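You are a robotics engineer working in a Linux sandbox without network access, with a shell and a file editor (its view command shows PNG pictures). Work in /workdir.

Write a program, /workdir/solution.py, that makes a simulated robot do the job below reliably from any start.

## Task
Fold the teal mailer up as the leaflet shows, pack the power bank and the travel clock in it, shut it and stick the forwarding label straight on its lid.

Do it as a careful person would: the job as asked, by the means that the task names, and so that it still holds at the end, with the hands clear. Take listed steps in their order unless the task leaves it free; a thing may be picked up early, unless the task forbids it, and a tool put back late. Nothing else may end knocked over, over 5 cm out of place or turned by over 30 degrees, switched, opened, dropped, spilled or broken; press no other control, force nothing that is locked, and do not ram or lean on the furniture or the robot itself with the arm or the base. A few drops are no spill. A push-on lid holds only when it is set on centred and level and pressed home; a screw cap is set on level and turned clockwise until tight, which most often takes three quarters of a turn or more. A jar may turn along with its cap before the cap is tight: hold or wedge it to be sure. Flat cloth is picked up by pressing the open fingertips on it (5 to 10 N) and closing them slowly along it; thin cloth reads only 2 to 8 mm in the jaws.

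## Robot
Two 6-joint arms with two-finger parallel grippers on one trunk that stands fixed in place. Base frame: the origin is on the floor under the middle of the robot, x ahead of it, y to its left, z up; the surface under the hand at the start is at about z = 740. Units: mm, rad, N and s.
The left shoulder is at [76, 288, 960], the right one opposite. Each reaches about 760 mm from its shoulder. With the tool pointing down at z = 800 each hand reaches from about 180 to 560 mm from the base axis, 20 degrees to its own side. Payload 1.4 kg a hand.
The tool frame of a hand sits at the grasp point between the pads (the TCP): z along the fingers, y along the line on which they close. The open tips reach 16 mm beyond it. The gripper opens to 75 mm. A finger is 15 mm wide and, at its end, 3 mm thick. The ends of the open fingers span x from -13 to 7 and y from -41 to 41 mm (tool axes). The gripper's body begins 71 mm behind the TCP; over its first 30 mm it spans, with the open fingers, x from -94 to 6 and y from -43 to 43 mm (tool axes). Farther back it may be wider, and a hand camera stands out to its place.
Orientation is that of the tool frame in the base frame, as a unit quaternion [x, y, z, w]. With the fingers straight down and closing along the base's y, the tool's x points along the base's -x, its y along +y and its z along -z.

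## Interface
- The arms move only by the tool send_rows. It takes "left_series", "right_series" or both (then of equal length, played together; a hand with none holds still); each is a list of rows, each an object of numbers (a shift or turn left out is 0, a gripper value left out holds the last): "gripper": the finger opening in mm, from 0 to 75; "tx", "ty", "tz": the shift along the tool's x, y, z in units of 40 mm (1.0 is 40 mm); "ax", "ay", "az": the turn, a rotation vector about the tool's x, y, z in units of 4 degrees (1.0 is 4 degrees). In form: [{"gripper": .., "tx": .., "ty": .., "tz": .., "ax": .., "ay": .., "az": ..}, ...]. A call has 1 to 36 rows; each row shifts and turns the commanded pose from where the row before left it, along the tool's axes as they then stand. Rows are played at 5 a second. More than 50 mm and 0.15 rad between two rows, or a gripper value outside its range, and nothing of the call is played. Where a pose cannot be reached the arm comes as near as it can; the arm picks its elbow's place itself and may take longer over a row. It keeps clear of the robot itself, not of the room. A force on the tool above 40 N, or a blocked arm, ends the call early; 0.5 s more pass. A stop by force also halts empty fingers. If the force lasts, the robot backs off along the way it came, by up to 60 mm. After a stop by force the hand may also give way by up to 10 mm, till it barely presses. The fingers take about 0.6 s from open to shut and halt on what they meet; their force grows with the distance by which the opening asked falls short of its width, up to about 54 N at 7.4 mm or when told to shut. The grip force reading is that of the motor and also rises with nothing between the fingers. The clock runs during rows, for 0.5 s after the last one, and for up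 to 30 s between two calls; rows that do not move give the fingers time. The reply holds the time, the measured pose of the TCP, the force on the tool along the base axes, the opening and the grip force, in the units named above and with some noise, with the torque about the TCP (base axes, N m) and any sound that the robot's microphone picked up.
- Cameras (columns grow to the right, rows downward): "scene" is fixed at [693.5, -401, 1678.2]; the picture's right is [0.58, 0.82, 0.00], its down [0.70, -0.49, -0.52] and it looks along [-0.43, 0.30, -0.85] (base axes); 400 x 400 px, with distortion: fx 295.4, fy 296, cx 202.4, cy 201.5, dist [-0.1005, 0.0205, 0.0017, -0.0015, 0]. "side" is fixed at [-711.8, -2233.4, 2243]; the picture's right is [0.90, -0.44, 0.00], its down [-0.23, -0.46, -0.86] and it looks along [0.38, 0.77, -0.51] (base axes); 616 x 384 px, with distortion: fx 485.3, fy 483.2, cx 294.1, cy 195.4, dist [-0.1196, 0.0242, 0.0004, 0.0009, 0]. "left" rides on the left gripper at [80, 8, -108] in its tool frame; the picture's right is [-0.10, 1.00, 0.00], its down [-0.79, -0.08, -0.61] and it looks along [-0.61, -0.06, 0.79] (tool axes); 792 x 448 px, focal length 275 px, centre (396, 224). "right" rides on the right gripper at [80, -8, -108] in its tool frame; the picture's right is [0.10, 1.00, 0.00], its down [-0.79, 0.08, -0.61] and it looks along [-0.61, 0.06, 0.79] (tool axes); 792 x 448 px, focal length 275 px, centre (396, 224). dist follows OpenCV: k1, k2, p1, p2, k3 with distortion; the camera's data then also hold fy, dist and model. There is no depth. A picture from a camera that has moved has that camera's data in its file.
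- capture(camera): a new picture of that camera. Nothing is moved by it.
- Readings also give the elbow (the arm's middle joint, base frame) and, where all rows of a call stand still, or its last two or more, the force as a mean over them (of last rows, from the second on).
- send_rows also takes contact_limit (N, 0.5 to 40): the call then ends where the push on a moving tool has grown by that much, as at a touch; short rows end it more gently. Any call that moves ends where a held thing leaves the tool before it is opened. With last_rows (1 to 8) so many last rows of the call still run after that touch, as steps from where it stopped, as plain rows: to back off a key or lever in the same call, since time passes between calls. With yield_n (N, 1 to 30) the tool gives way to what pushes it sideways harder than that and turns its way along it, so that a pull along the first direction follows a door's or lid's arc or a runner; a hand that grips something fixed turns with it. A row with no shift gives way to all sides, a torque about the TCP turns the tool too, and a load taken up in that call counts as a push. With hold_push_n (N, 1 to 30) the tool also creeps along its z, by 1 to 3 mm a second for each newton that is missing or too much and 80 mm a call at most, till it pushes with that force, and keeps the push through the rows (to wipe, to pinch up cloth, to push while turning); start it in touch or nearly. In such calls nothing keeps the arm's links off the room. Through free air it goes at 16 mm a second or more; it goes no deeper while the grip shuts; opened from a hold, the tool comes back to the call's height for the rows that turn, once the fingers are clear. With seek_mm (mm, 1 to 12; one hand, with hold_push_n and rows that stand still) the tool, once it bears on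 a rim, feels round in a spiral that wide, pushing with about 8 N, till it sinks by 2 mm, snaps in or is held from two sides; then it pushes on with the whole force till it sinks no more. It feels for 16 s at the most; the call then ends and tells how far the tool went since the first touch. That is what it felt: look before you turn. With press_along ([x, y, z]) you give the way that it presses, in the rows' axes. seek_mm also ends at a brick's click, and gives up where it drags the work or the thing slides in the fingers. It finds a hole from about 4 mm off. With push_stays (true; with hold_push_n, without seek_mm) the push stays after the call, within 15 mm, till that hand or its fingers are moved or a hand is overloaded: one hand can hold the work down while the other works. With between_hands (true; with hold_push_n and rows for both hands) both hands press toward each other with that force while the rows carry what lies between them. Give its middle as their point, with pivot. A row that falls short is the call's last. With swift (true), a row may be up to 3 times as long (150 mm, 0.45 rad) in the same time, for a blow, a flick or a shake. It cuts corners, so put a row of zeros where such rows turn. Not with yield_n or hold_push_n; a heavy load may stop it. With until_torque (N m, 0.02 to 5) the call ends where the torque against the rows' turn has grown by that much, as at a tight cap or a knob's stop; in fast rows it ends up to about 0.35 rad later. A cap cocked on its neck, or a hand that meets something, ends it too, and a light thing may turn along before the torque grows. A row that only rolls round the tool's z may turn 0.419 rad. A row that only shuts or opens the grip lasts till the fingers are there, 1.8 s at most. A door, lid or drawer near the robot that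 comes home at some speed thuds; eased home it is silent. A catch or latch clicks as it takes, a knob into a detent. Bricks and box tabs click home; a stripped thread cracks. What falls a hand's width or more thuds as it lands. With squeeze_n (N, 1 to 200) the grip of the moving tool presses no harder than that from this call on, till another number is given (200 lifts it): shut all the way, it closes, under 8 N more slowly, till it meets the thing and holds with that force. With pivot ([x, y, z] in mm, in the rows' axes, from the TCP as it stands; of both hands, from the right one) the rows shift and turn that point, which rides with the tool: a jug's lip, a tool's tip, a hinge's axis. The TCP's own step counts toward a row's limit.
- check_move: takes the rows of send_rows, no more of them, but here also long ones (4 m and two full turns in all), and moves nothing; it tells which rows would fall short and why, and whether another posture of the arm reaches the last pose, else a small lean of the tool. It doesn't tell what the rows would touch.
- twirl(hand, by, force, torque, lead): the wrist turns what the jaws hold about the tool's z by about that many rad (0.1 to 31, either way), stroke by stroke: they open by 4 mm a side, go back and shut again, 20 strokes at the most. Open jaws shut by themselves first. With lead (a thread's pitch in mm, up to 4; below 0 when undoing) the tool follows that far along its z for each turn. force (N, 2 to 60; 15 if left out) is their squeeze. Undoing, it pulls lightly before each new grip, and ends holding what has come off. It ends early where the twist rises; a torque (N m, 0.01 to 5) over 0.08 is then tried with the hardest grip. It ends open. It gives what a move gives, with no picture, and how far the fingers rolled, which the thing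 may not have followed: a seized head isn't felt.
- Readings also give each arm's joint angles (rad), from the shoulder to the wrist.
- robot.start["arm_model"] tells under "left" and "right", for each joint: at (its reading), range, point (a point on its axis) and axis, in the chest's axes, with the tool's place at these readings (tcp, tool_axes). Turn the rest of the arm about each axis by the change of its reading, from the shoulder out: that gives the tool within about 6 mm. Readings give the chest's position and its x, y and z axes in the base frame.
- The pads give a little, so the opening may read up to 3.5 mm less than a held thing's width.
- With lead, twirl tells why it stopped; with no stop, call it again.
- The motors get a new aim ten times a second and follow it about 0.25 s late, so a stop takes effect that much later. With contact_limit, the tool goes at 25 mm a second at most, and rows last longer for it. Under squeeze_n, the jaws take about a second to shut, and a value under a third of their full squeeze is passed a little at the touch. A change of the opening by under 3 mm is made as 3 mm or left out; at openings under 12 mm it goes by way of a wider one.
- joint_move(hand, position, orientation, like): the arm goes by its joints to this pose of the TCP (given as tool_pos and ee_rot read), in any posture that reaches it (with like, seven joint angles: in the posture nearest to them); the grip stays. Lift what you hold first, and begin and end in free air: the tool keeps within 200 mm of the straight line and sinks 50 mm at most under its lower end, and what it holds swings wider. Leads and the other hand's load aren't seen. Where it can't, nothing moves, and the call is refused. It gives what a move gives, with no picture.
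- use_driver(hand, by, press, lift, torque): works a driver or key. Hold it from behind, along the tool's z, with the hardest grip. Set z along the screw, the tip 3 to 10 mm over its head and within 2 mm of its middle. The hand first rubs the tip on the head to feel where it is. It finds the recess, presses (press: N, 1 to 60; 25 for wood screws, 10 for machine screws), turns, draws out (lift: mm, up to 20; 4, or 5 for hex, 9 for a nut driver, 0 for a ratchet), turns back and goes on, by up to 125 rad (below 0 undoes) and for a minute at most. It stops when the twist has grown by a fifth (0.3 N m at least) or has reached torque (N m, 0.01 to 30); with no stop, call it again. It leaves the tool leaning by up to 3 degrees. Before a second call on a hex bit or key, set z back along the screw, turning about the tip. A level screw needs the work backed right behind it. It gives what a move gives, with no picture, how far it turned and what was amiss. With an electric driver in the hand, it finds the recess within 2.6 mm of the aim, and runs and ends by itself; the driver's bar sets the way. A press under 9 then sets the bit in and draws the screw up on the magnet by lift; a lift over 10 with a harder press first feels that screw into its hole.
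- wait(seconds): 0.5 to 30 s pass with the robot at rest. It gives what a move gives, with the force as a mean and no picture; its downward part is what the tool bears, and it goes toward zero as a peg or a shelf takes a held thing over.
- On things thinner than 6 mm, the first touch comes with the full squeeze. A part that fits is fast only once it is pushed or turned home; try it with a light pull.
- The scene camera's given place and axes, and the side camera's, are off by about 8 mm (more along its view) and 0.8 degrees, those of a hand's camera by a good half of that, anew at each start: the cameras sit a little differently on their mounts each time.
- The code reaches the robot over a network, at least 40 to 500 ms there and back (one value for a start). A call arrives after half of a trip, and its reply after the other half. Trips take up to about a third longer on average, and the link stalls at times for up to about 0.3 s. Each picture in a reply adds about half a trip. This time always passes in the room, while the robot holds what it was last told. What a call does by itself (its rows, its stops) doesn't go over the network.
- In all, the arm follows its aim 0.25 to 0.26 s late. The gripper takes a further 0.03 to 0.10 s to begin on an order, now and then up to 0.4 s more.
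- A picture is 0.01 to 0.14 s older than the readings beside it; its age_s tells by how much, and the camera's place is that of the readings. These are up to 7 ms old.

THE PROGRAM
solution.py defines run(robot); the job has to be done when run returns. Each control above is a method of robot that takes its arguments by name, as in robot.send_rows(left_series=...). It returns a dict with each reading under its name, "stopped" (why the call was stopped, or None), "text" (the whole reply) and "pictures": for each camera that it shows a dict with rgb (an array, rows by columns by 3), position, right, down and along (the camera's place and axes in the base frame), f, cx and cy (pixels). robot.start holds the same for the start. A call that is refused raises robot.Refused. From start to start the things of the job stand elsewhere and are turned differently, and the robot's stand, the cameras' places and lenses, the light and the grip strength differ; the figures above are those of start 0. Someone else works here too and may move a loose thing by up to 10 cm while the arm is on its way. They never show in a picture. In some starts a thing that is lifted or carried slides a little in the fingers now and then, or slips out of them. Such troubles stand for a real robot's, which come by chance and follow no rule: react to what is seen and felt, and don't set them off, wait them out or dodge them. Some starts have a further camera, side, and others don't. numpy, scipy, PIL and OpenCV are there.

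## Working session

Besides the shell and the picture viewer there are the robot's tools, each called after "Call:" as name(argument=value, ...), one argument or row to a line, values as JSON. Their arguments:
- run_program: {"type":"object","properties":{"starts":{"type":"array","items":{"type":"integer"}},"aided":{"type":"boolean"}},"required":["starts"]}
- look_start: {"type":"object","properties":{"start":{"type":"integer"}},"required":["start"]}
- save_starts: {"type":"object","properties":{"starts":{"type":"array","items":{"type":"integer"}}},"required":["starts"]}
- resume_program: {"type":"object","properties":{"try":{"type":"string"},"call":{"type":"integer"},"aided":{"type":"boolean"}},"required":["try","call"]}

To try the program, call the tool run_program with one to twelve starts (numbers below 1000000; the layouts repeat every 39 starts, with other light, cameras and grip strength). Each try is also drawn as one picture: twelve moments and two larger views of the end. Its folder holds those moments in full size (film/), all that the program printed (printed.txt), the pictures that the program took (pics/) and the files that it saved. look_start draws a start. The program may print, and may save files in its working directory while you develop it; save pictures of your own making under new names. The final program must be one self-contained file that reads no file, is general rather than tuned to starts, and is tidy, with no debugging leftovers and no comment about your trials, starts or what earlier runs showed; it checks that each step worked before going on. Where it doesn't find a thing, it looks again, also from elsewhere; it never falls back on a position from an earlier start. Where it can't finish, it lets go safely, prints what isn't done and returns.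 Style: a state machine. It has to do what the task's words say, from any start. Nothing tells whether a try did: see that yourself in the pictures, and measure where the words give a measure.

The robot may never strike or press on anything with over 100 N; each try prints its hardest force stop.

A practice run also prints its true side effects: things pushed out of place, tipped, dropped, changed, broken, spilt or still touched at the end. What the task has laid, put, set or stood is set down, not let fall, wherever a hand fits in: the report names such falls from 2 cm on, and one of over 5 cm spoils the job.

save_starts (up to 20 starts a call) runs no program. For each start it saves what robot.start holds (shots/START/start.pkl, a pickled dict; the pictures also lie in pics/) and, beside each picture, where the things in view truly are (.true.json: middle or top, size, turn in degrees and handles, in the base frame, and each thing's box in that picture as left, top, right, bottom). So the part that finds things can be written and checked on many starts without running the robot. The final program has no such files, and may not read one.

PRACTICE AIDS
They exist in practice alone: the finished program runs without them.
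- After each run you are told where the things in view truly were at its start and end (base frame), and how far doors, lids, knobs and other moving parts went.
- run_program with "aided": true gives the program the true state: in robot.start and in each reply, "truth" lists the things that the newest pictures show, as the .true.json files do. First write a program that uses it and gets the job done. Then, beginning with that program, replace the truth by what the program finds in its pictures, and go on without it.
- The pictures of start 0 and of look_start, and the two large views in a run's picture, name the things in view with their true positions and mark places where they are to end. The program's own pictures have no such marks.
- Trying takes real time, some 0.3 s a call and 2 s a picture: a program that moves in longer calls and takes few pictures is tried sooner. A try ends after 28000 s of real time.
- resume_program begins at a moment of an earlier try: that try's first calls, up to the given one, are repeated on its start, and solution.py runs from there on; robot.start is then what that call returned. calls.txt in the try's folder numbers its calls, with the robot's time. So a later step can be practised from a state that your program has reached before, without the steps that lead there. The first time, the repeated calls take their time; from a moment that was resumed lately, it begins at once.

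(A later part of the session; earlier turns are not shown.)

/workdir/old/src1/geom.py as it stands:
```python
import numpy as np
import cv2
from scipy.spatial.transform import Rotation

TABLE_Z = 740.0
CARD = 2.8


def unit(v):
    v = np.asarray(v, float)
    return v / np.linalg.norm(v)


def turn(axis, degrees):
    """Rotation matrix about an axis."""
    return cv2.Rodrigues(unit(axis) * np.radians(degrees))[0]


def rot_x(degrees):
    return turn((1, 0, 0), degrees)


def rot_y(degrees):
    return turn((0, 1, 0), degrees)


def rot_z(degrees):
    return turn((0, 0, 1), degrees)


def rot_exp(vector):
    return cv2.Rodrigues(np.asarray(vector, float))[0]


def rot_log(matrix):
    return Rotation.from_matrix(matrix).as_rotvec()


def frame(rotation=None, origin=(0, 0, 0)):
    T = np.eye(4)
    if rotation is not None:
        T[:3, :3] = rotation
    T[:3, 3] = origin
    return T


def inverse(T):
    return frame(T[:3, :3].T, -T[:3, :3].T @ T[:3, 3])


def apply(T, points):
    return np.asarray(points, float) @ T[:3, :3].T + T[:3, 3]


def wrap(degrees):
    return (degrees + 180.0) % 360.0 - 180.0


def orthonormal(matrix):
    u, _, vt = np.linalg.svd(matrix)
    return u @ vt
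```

```bash
cd /workdir; ls; wc -l src/*.py; cat exp.py
```

```text
PARTS
build.sh
dry.py
exp.py
last.sh
old
pics
pics.py
runs
shots
solution.py
src
start0
tmp
   54 src/body.py
  237 src/dev.py
   66 src/edges.py
  193 src/estimate.py
  138 src/geom.py
  141 src/kin.py
  105 src/lab.py
   39 src/lab2.py
  143 src/model.py
  150 src/motion.py
  174 src/plan.py
  213 src/strokes.py
 1653 total
def pokes(ear):
    al = 1 if ear in ('back_earR', 'front_earL') else -1
    return [Family(poke_stroke(ear, 40, 2.2, 150), up=(1, -1), along=[al * 90], lean=(20, 32, 45, 58), twist=range(0, 360, 30), first=(-35, -20, -5), last=(15, 30, 45))]
CL = [Family(clamp_stroke('front'), side=(1, -1), lean=(-15, 0, 15, 30), along=(-40, -20, 0, 20, 40))]

def low(ear, end=152):
    al = 1 if ear in ('back_earR', 'front_earL') else -1
    return [Family(poke_stroke(ear, 40, 2.2, end, .5), up=[al], along=[al * 76], lean=(35, 45, 55), twist=range(0, 360, 30), first=(-5, 10), last=(15, 30))]

def trial(robot):
    L = Lab(robot, '/workdir/runs/052_start34/ck_four.pkl')
    L.carry(420, 20, -115, ['left'], False, [-1], [-40], [15])
    w, h = L.pair(low('back_earR', 160), CL); L.clamp(h); L.shift(press=7)
    L.poke(w, 'back_earR'); L.home('right'); L.shift(420, 30, -96); L.unclamp(); L.save('ears')
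    roll(L)

def roll(L):
    sh = L.belief.shape.copy(); L.belief.expect('back', 78, 1)
    w, h = L.pair([Family(roll_stroke('R'), side=(1, -1), lean=(10, 20, 30), along=(-15, 0, 15), first=[35])], CL)
    L.belief.expect('back', sh[2], 1); L.clamp(h); L.shift(press=5)
    L.nudge(L.choose(Family(nudge_stroke('R'), lean=(20, 35, 50), slope=(35, 50, 65), twist=range(0, 360, 30)), hands=['right']))
    L.tilt(1, 8)
    near = w.legs['near']; L.travel(w.hand, L.belief.box() @ near.poses[0], 4); L.leg(w, 'near', part=slice(1, 2), rest=1)
    L.rig.move(w.hand, L.belief.box() @ near.poses[1] @ frame(None, (0, 0, 30)), step=6, rest=2)
    L.shift(press=7); L.leg(w, 'up', part=slice(0, 5), step=8); L.probe('up', w, 'outerR'); L.look(w.hand, 3, 1); L.extra['roll'] = w.values; L.save('up')
    L.leg(w, 'up', part=slice(5, 8), step=8); L.probe('up', w, 'outerR')
    offset = L.follow(w, 'over', 'outerR')
    L.follow(w, 'shut', 'outerR', offset * .5, 8)
    L.rig.grip(w.hand, 0, squeeze_n=25, rest=4); L.probe('shut', w, 'outerR')
    L.rig.grip(w.hand, 40, squeeze_n=200); L.probe('open', w, 'outerR'); L.leg(w, 'leave'); L.look(w.hand, 2, .5); L.state('rolled'); L.home('right'); L.save('roll1')
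    L.unclamp(); L.state('free'); L.home('left'); L.sync('left'); L.state('free'); L.save('free')
```

```bash
cd /workdir; cat src/geom.py src/model.py src/body.py src/motion.py
```

```text
import itertools

import cv2
import numpy as np
from scipy.sparse import csgraph, csr_matrix
from scipy.spatial.transform import Rotation

TABLE_Z = 740.0
CARD = 2.8
HANDS = ('left', 'right')
SIDE = {'left': 1, 'right': -1}
OTHER = {'left': 'right', 'right': 'left'}
X, Y, UP = np.eye(3)


class Setback(Exception):
    """A step did not come out as it should."""


# ---------------------------------------------------------------- frames (4 x 4, singly or stacked)

def unit(v):
    v = np.asarray(v, float)
    return v / np.linalg.norm(v, axis=-1, keepdims=True)


def cross(a, b):
    a, b = np.asarray(a, float), np.asarray(b, float)
    return a[..., [1, 2, 0]] * b[..., [2, 0, 1]] - a[..., [2, 0, 1]] * b[..., [1, 2, 0]]


def turn(axis, degrees):
    """Rotation matrices about axes."""
    skew = cross(np.eye(3), unit(axis)[..., None, :])
    angle = np.radians(degrees)[..., None, None]
    return np.eye(3) + np.sin(angle) * skew + (1 - np.cos(angle)) * (skew @ skew)


def rot_x(degrees):
    return turn(X, degrees)


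def rot_y(degrees):
    return turn(Y, degrees)


def rot_z(degrees):
    return turn(UP, degrees)


def rot_exp(vector):
    return cv2.Rodrigues(np.asarray(vector, float))[0]


def rot_log(matrix):
    return Rotation.from_matrix(matrix).as_rotvec()


def frame(rotation=None, origin=(0, 0, 0)):
    rotation, origin = np.eye(3) if rotation is None else rotation, np.asarray(origin, float)
    T = np.zeros(np.broadcast_shapes(rotation.shape[:-2], origin.shape[:-1]) + (4, 4))
    T[..., :3, :3], T[..., :3, 3], T[..., 3, 3] = rotation, origin, 1
    return T


def rotate(R, vectors):
    return (R @ np.asarray(vectors, float)[..., None])[..., 0]


def inverse(T):
    R = np.swapaxes(T[..., :3, :3], -1, -2)
    return frame(R, -rotate(R, T[..., :3, 3]))


def apply(T, points):
    if T.ndim == 2:
        return np.asarray(points, float) @ T[:3, :3].T + T[:3, 3]
    return rotate(T[..., :3, :3], points) + T[..., :3, 3]


def placed(R, place, point):
    """The frame with axes R that has its own point at a given place."""
    return frame(R, np.asarray(place, float) - rotate(R, point))


def pointing(along, camera_side):
    """Tool axes with the fingers along one direction and the camera toward another."""
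    z = unit(along)
    y = unit(cross(z, camera_side))
    return np.stack(np.broadcast_arrays(cross(y, z), y, z), -1)


def vectors(x, y, z):
    return np.stack(np.broadcast_arrays(x, y, z), -1).astype(float)


def sin(degrees):
    return np.sin(np.radians(degrees))


def cos(degrees):
    return np.cos(np.radians(degrees))


def heading(vector):
    return np.degrees(np.arctan2(vector[..., 1], vector[..., 0]))


def wrap(degrees):
    return (degrees + 180.0) % 360.0 - 180.0


def orthonormal(matrix):
    u, _, vt = np.linalg.svd(matrix)
    return u @ vt


def blend(A, B, t, point=(0, 0, 0)):
    """A frame part way from A to B; the given tool point goes in a straight line."""
    R = A[:3, :3] @ rot_exp(t * rot_log(A[:3, :3].T @ B[:3, :3]))
    return placed(R, (1 - t) * apply(A, point) + t * apply(B, point), point)


def apart(A, B, point=(0, 0, 0)):
    """Distance (mm) and angle (degrees) between two frames."""
    angle = np.degrees(np.linalg.norm(rot_log(A[:3, :3].T @ B[:3, :3])))
    return np.linalg.norm(apply(A, point) - apply(B, point)), angle


def densify(start, goals, step, angle=5.0, point=(0, 0, 0)):
    """Frames, one a row, that lead from start through the goals."""
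    path = []
    for goal in goals:
        distance, twist = apart(start, goal, point)
        count = max(1, int(np.ceil(max(distance / step, twist / angle) - 1e-6)))
        path += [blend(start, goal, (i + 1) / count, point) for i in range(count)]
        start = goal


# ---------------------------------------------------------------- the mailer's shape
#
# Box frame: origin in the middle of the floor panel, in the card's middle plane; x along the long side
# (+x is the side named R), +y toward the lid, z up. Outlines are given as they lie in the flat blank.

FLOOR_X, FLOOR_Y = 88.2, 56.5
WALL = 63.0
EAR_X, WING_X = 85.0, 77.0
TOP_X, INNER_X, INNER_END = 151.2, 158.2, 217.0
LID_Y, TUCK_Y, TUCK_END, FRONT_END = 119.5, 229.0, 286.0, 117.3


def arc(x, y, radius, start, end, count):
    return [(x + radius * np.cos(a), y + radius * np.sin(a)) for a in np.radians(np.linspace(start, end, count))]


def mirrored(half):
    return half + [(-x, y) for x, y in half[::-1]]


def blank_panels():
    """name: (parent, point on the crease, crease axis, outline)."""
    panels = {
        'floor': (None, (0, 0), (1, 0), mirrored([(FLOOR_X, -FLOOR_Y), (FLOOR_X, FLOOR_Y)])),
        'front': ('floor', (0, -FLOOR_Y), (-1, 0),
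                  mirrored(arc(0, -FRONT_END, 10.5, 67, 0, 3) + [(EAR_X, -FRONT_END), (EAR_X, -FLOOR_Y)])),
        'back': ('floor', (0, FLOOR_Y), (1, 0), mirrored([(EAR_X, FLOOR_Y), (EAR_X, LID_Y)])),
        'lid': ('back', (0, LID_Y), (1, 0), mirrored([(WING_X, LID_Y), (WING_X, TUCK_Y)])),
        'tuck': ('lid', (0, TUCK_Y), (1, 0), mirrored([(72, TUCK_Y)] + arc(50, TUCK_END - 22, 22, 0, 90, 5))),
    }
    ear = [(EAR_X, 59.5), (133, 59.5), (135.6, 62), (135.6, 100.3), (112, 113.9), (EAR_X, 116)]
    wing = [(WING_X, 122.5), (88, 124), (102, 132), (118.5, 149.5), (130, 168), (130, 203), (WING_X, 222)]
    for side, s in (('R', 1), ('L', -1)):
        def sided(points):
            return [(s * x, y) for x, y in points]
        for name, parent, crease, outline in (
                ('front_ear', 'front', EAR_X, [(x, -y) for x, y in ear]),
                ('back_ear', 'back', EAR_X, ear),
                ('wing', 'lid', WING_X, wing),
                ('outer', 'floor', FLOOR_X, [(FLOOR_X, -57), (TOP_X, -57), (TOP_X, 57), (FLOOR_X, 57)]),
                ('top', 'outer' + side, TOP_X, [(TOP_X, -53.2), (INNER_X, -53.2), (INNER_X, 53.2), (TOP_X, 53.2)]),
                ('inner', 'top' + side, INNER_X, [(INNER_X, -53.2), (INNER_END, -50), (INNER_END, 50), (INNER_X, 53.2)])):
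            panels[name + side] = (parent, (s * crease, 0), (0, -s), sided(outline))
    return panels


class Blank:
    """Panels and creases of the mailer. A shape is an array of crease angles in degrees, one a panel."""

    def __init__(self):
        panels = blank_panels()
        self.names = list(panels)
        self.index = {name: i for i, name in enumerate(self.names)}
        self.parent = [self.index.get(p[0], -1) for p in panels.values()]
        self.pivot = np.array([(*p[1], 0) for p in panels.values()], float)
        self.axis = np.array([(*p[2], 0) for p in panels.values()], float)
        self.outlines = [self.anticlockwise(np.array(p[3], float)) for p in panels.values()]
        self.count = len(self.names)
        self.carries = np.eye(self.count, dtype=bool)
        for i in range(1, self.count):
            self.carries[:, i] |= self.carries[:, self.parent[i]]
        self.chart = np.full((960, 960), -1, np.int8)
        for i, outline in enumerate(self.outlines):
            cv2.fillPoly(self.chart, [np.round(self.to_chart(outline) * 16).astype(np.int32)], i, shift=4)
        self.distances = np.array([self.distance_map(outline) for outline in self.outlines])
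        self.sample_edges()

    @staticmethod
    def anticlockwise(outline):
        following = np.roll(outline, -1, 0)
        area = (outline[:, 0] * following[:, 1] - outline[:, 1] * following[:, 0]).sum()
        return outline if area > 0 else outline[::-1]

    @staticmethod
    def distance_map(outline):
        image = np.ones((700, 700), np.uint8)
        cv2.fillPoly(image, [np.round((outline + (350, 280)) * 16).astype(np.int32)], 0, shift=4)
        return cv2.distanceTransform(image, cv2.DIST_L2, 5)

    @staticmethod
    def to_chart(points):
        return (points + (240, 160)) * 2

    def panel_at(self, points):
        """The panel that holds each point of the flat blank, or -1."""
        cell = np.clip(np.round(self.to_chart(points)), 0, 959).astype(int)
        return self.chart[cell[..., 1], cell[..., 0]]

    def sample_edges(self, spacing=4.0):
        points, along, owner = [], [], []
        for i, outline in enumerate(self.outlines):
            for a, b in zip(outline, np.roll(outline, -1, 0)):
                length = np.linalg.norm(b - a)
                count = int(round(length / spacing)) if length > 7.5 else 0
                for t in (np.arange(count) + 0.5) / max(count, 1):
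                    points.append((*(a + (b - a) * t), 0))
                    along.append((*(b - a) / length, 0))
                    owner.append(i)
        self.edge, self.along, self.owner = np.array(points), np.array(along), np.array(owner)
        self.outward = np.c_[self.along[:, 1], -self.along[:, 0], self.along[:, 2]]
        self.neighbour = self.panel_at((self.edge + 0.9 * self.outward)[:, :2])

    def frames(self, shape):
        """For each panel, the transform from flat-blank coordinates to the box frame."""
        out = placed(turn(self.axis, shape), self.pivot, self.pivot)
        out[..., 0, :, :] = np.eye(4)
        for i in range(1, self.count):
            out[..., i, :, :] = out[..., self.parent[i], :, :] @ out[..., i, :, :]
        return out

    def changed(self, shape, **angles):
        """A shape, or a series of them, with some creases at other angles."""
        out = np.tile(shape, np.broadcast_shapes(*map(np.shape, angles.values())) + (1,))
        for name, angle in angles.items():
            out[..., self.index[name]] = angle
        return out

    def crease(self, name, shape):
        """A panel's crease as a frame: x out along the unfolded panel, z the way it folds."""
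        i = self.index[name]
        axes = np.c_[cross(UP, self.axis[i]), -self.axis[i], UP]
        return self.frames(shape)[..., self.parent[i], :, :] @ frame(axes, self.pivot[i])

    def gaps(self, frames, points):
        """Distance from points (.., n, 3) to each panel (.., panel, n)."""
        local = (points[..., None, :, :] - frames[..., None, :3, 3]) @ frames[..., :3, :3]
        cell = np.clip(np.round(local[..., :2] + (350, 280)), 0, 699).astype(int)
        beside = self.distances[np.arange(self.count)[:, None], cell[..., 1], cell[..., 0]]
        return np.hypot(beside, local[..., 2]) - CARD / 2

    def cast(self, frames, eye, targets):
        """Per panel, the fraction of the way from the eye to each target at which it is hit (inf: missed)."""
        R, t = frames[:, :3, :3], frames[:, :3, 3]
        origin = np.einsum('kji,kj->ki', R, eye - t)
        rays = (targets - eye) @ R
        depth = -origin[:, 2:] / np.where(np.abs(rays[..., 2]) < 1e-6, 1e-6, rays[..., 2])
        hit = self.panel_at(origin[:, None, :2] + depth[..., None] * rays[..., :2])
        return np.where((hit == np.arange(self.count)[:, None]) & (depth > 0), depth, np.inf)


BLANK = Blank()


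# ---------------------------------------------------------------- the arms' bulk, as balls

class Bulk:
    """Balls that cover an arm: the two fingers, the hand with its camera, the wrist, forearm and upper arm."""
    FINGER = np.array([(-2, 1.5, 13, 3), (3, 1.5, 13, 3), (-8, 3, 4, 4.5), (2, 3, 4, 4.5), (-17, 4, -7, 6), (-7, 4, -7, 6),
                       (3, 4, -7, 6), (-28, 6, -21, 8), (-13, 6, -21, 8), (3, 6, -21, 8), (-42, 8, -37, 10),
                       (-20, 8, -37, 10), (3, 9, -37, 11), (-80, 10, -55, 12), (-58, 10, -52, 13), (-36, 10, -54, 13),
                       (-15, 10, -54, 13), (4, 10, -54, 13)])
    PALM = np.array([(x, y, -77, 17) for x in (-82, -55, -30, -6) for y in (-30, 0, 30)]
                    + [(-44, 0, z, 31) for z in (-105, -130, -155, -180)] + [(-83, 0, -98, 16)]
                    + [(x, 0, -123, 6) for x in (-5, 8, 21, 34, 47, 60)] + [(83, 0, -120, 21)])
    HAND = np.r_[FINGER, FINGER * (1, -1, 1, 1), PALM]
    FINGERS = 2 * len(FINGER)
    SPREAD = np.r_[np.repeat([0.5, -0.5], len(FINGER)), np.zeros(len(PALM))][:, None] * Y
    RADII = np.r_[HAND[:, 3], 36, 38, 32, 38, 38, np.full(7, 36), np.full(5, 48)]
    LOWER = len(RADII) - 12
    AT_WORK = np.r_[np.maximum(0, 16 + 0.17 * (HAND[:, 2] - 16)), np.zeros(len(RADII) - len(HAND))]
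    LARGE = np.flatnonzero(RADII >= 6)

    @classmethod
    def centres(cls, links, opening):
        T, points, axes = links
        local = cls.HAND[:, :3] + np.asarray(opening, float)[..., None, None] * cls.SPREAD
        shoulder, elbow, knuckle, motor = (points[..., [i], :] for i in (1, 2, 3, 4))
        wrist, hinge = apply(T, WRIST)[..., None, :], axes[..., [3], :]
        crook = elbow + 60 * unit(cross(hinge, elbow - knuckle) + 0.245 * (knuckle - elbow))
        return np.concatenate([
            local @ np.swapaxes(T[..., :3, :3], -1, -2) + T[..., None, :3, 3],
            wrist + np.c_[[45, 72]] * unit(motor - wrist), (knuckle + motor) / 2, knuckle + np.c_[[15, -15]] * hinge,
            crook + np.c_[np.linspace(0, 0.86, 7)] * (knuckle - crook),
            shoulder + np.c_[np.linspace(0.2, 1, 5)] * (elbow - shoulder)], -2)

    @classmethod
    def between(cls, a, b):
        """The gap from each ball of an arm (.., ball, 3) to another arm in any of its poses."""
        b = b[..., cls.LARGE, :].reshape(-1, 3)
        squared = (a ** 2).sum(-1)[..., None] + (b ** 2).sum(-1) - 2 * a @ b.T
        radii = np.resize(cls.RADII[cls.LARGE], len(b))
        return (np.sqrt(np.maximum(squared, 0)) - radii).min(-1) - cls.RADII


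class Block:
    """A thing in the way, as a box with a frame and half sizes."""

    def __init__(self, pose, half):
        self.pose, self.half = pose, np.array(half, float)

    def gaps(self, points):
        return np.linalg.norm(np.maximum(np.abs(apply(inverse(self.pose), points)) - self.half, 0), axis=-1)


STAND = Block(frame(None, (0, 0, 805)), (156, 417, 45))


# ---------------------------------------------------------------- moving the arms

TIP_END = np.array([0.0, 0.0, 16.0])
WIDE = 75.0


class Arm:
    """One arm: its readings, the pose last commanded, and commands that make up for the joints' friction."""
    FRICTION = np.radians([0.33, 1.1, 0.65, 0.45, 0.62, 0.45])

    def __init__(self, hand, start):
        self.hand = hand
        chest = frame(orthonormal(np.array(start['chest axes']).T), start['chest position'])
        self.chain = Chain(start['arm_model'][hand], chest, SIDE[hand])
        self.model = ArmModel(self.chain)
        self.read(start)
        self.resync()
        self.opening = min(self.width, WIDE)

    def read(self, reply):
        self.stated = frame(Rotation.from_quat(reply[self.hand + '_ee_rot']).as_matrix(), reply[self.hand + '_tool_pos'])
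        self.q = self.chain.refine(self.stated, np.array(reply[self.hand + '_joint angles'])[JOINTS])
        self.width = reply[self.hand + '_grip_width']
        self.force = np.array(reply[self.hand + '_contact_force'])

    def resync(self):
        self.command, self.q_command = self.stated.copy(), self.q.copy()

    @property
    def lean(self):
        """Which way each joint is being urged, from -1 to 1."""
        return np.clip((self.q_command - self.q) / self.FRICTION, -1, 1)

    @property
    def tool(self):
        return self.model.links(self.q, self.lean)[0]

    @property
    def balls(self):
        """The arm where it is, and where the robot takes its command to put it."""
        return np.array([Bulk.centres(links, self.width)
                         for links in (self.model.links(self.q), self.chain.forward(self.q_command))])

    def joint_path(self, frames):
        path, margin = self.model.solve(frames)
        if margin.min() < -4:
            raise Setback(f'the {self.hand} arm cannot reach that far')
        return path

    def commands(self, path, forces=None, point=TIP_END):
        """Commands that lead each joint by its friction along a path, and bear with forces at a tool point."""
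        lead, last, out = self.lean * self.FRICTION, self.q, []
        for q in path:
            lead = np.clip(lead + 12 * (q - last), -self.FRICTION, self.FRICTION)
            out.append(q + lead)
            last = q
        return np.array(out) + (0 if forces is None else self.model.strain(path, forces, point))

    def even(self, commands, openings):
        """Commands with their openings, and steps put in wherever one would be too long for a row."""
        commands = np.clip(commands, *(self.chain.limits + (0.004, -0.004)).T)
        openings = np.broadcast_to(self.opening if openings is None else openings, len(commands))
        joints = np.r_[[self.q_command], commands]
        frames, out = self.chain.forward(joints)[0], []
        for i, opening in enumerate(openings):
            distance, angle = apart(frames[i], frames[i + 1])
            count = int(np.ceil(max(distance / 44, angle / 7.6, 1e-6)))
            out += [(q, opening) for q in np.linspace(joints[i], joints[i + 1], count + 1)[1:]]
        return out

    def rows(self, steps):
        rows = []
        for q, opening in steps:
            T = self.chain.forward(q)[0]
            step = inverse(self.command) @ T
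            values = np.r_[step[:3, 3] / 40, np.degrees(rot_log(step[:3, :3])) / 4]
            rows.append(dict(zip(('tx', 'ty', 'tz', 'ax', 'ay', 'az'), map(float, values))))
            if opening != self.opening:
                rows[-1]['gripper'] = self.opening = float(np.clip(opening, 0, WIDE))
            self.command, self.q_command = T, q
        return rows


class Rig:
    """Both arms and the robot that plays their rows."""

    def __init__(self, robot):
        self.robot, self.heard = robot, ''
        self.arms = {hand: Arm(hand, robot.start) for hand in HANDS}

    def play(self, moves, rest=0, **options):
        """Play commands and openings, given per hand. A stop is a setback unless a contact limit asks for one."""
        steps = {hand: self.arms[hand].even(*move) for hand, move in moves.items()}
        length = max(map(len, steps.values())) + rest
        steps = {hand: some + [some[-1]] * (length - len(some)) for hand, some in steps.items()}
        for first in range(0, length, 36):
            series = {hand + '_series': self.arms[hand].rows(some[first:first + 36]) for hand, some in steps.items()}
            reply = self.robot.send_rows(**series, **options)
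            self.heard += ''.join(line for line in reply['text'].splitlines() if 'sound' in line)
            for arm in self.arms.values():
                arm.read(reply)
            if reply['stopped'] or 'short by' in reply['text']:
                for hand in moves:
                    self.arms[hand].resync()
                if 'contact_limit' in options:
                    return False
                raise Setback(f"a move ended early: {reply['stopped'] or 'it fell short'}")
        return True

    def along(self, hand, goals, openings=None, forces=None, point=TIP_END, step=15.0, angle=5.0):
        """Commands and openings for a path through goals; openings and forces are given at the goals."""
        arm = self.arms[hand]
        goals = np.reshape(goals, (-1, 4, 4))
        pieces = [densify(a, [b], step, angle, point) for a, b in zip([arm.tool, *goals], goals)]
        ends = np.cumsum([len(piece) for piece in pieces]) - 1
        rows = np.arange(ends[-1] + 1)
        if openings is not None:
            openings = np.interp(rows, ends, np.broadcast_to(openings, len(goals)))
        if forces is not None:
            forces = np.array([np.interp(rows, ends, part) for part in np.broadcast_to(forces, (len(goals), 3)).T]).T
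        return arm.commands(arm.joint_path(np.concatenate(pieces)), forces, point), openings

    def move(self, hand, goals, openings=None, forces=None, point=TIP_END, step=15.0, angle=5.0, **options):
        return self.play({hand: self.along(hand, goals, openings, forces, point, step, angle)}, **options)

    def grip(self, hand, opening, rest=2, **options):
        """Work the fingers alone. Gives the width that they come to."""
        arm = self.arms[hand]
        self.play({hand: ([arm.q_command], opening)}, rest, **options)
        return arm.width

    def settle(self, hand, goal, point=TIP_END, tolerance=1.2):
        """Work off what the soft joints leave between the tool and its goal."""
        arm = self.arms[hand]
        for _ in range(3):
            if apart(arm.tool, goal, point)[0] < tolerance:
                break
            error = arm.joint_path(goal) - arm.q
            urge, need = arm.q_command - arm.q, np.sign(error) * arm.FRICTION
            slipping = np.sign(error) * (urge - need) > -0.3 * arm.FRICTION
            urge = np.where(np.abs(error) > np.radians(0.08), np.where(slipping, urge, need) + error, urge)
            self.play({hand: ([arm.q + urge], None)}, rest=2)

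    def shot(self, hand, slack=1.0):
        arm = self.arms[hand]
        view = View(self.robot.capture(camera=hand)['pictures'][hand])
        q = arm.chain.refine(view.stated @ inverse(arm.model.mount), arm.q)
        return Shot(hand, view, q, arm.model.load(q), arm.lean, slack)
```

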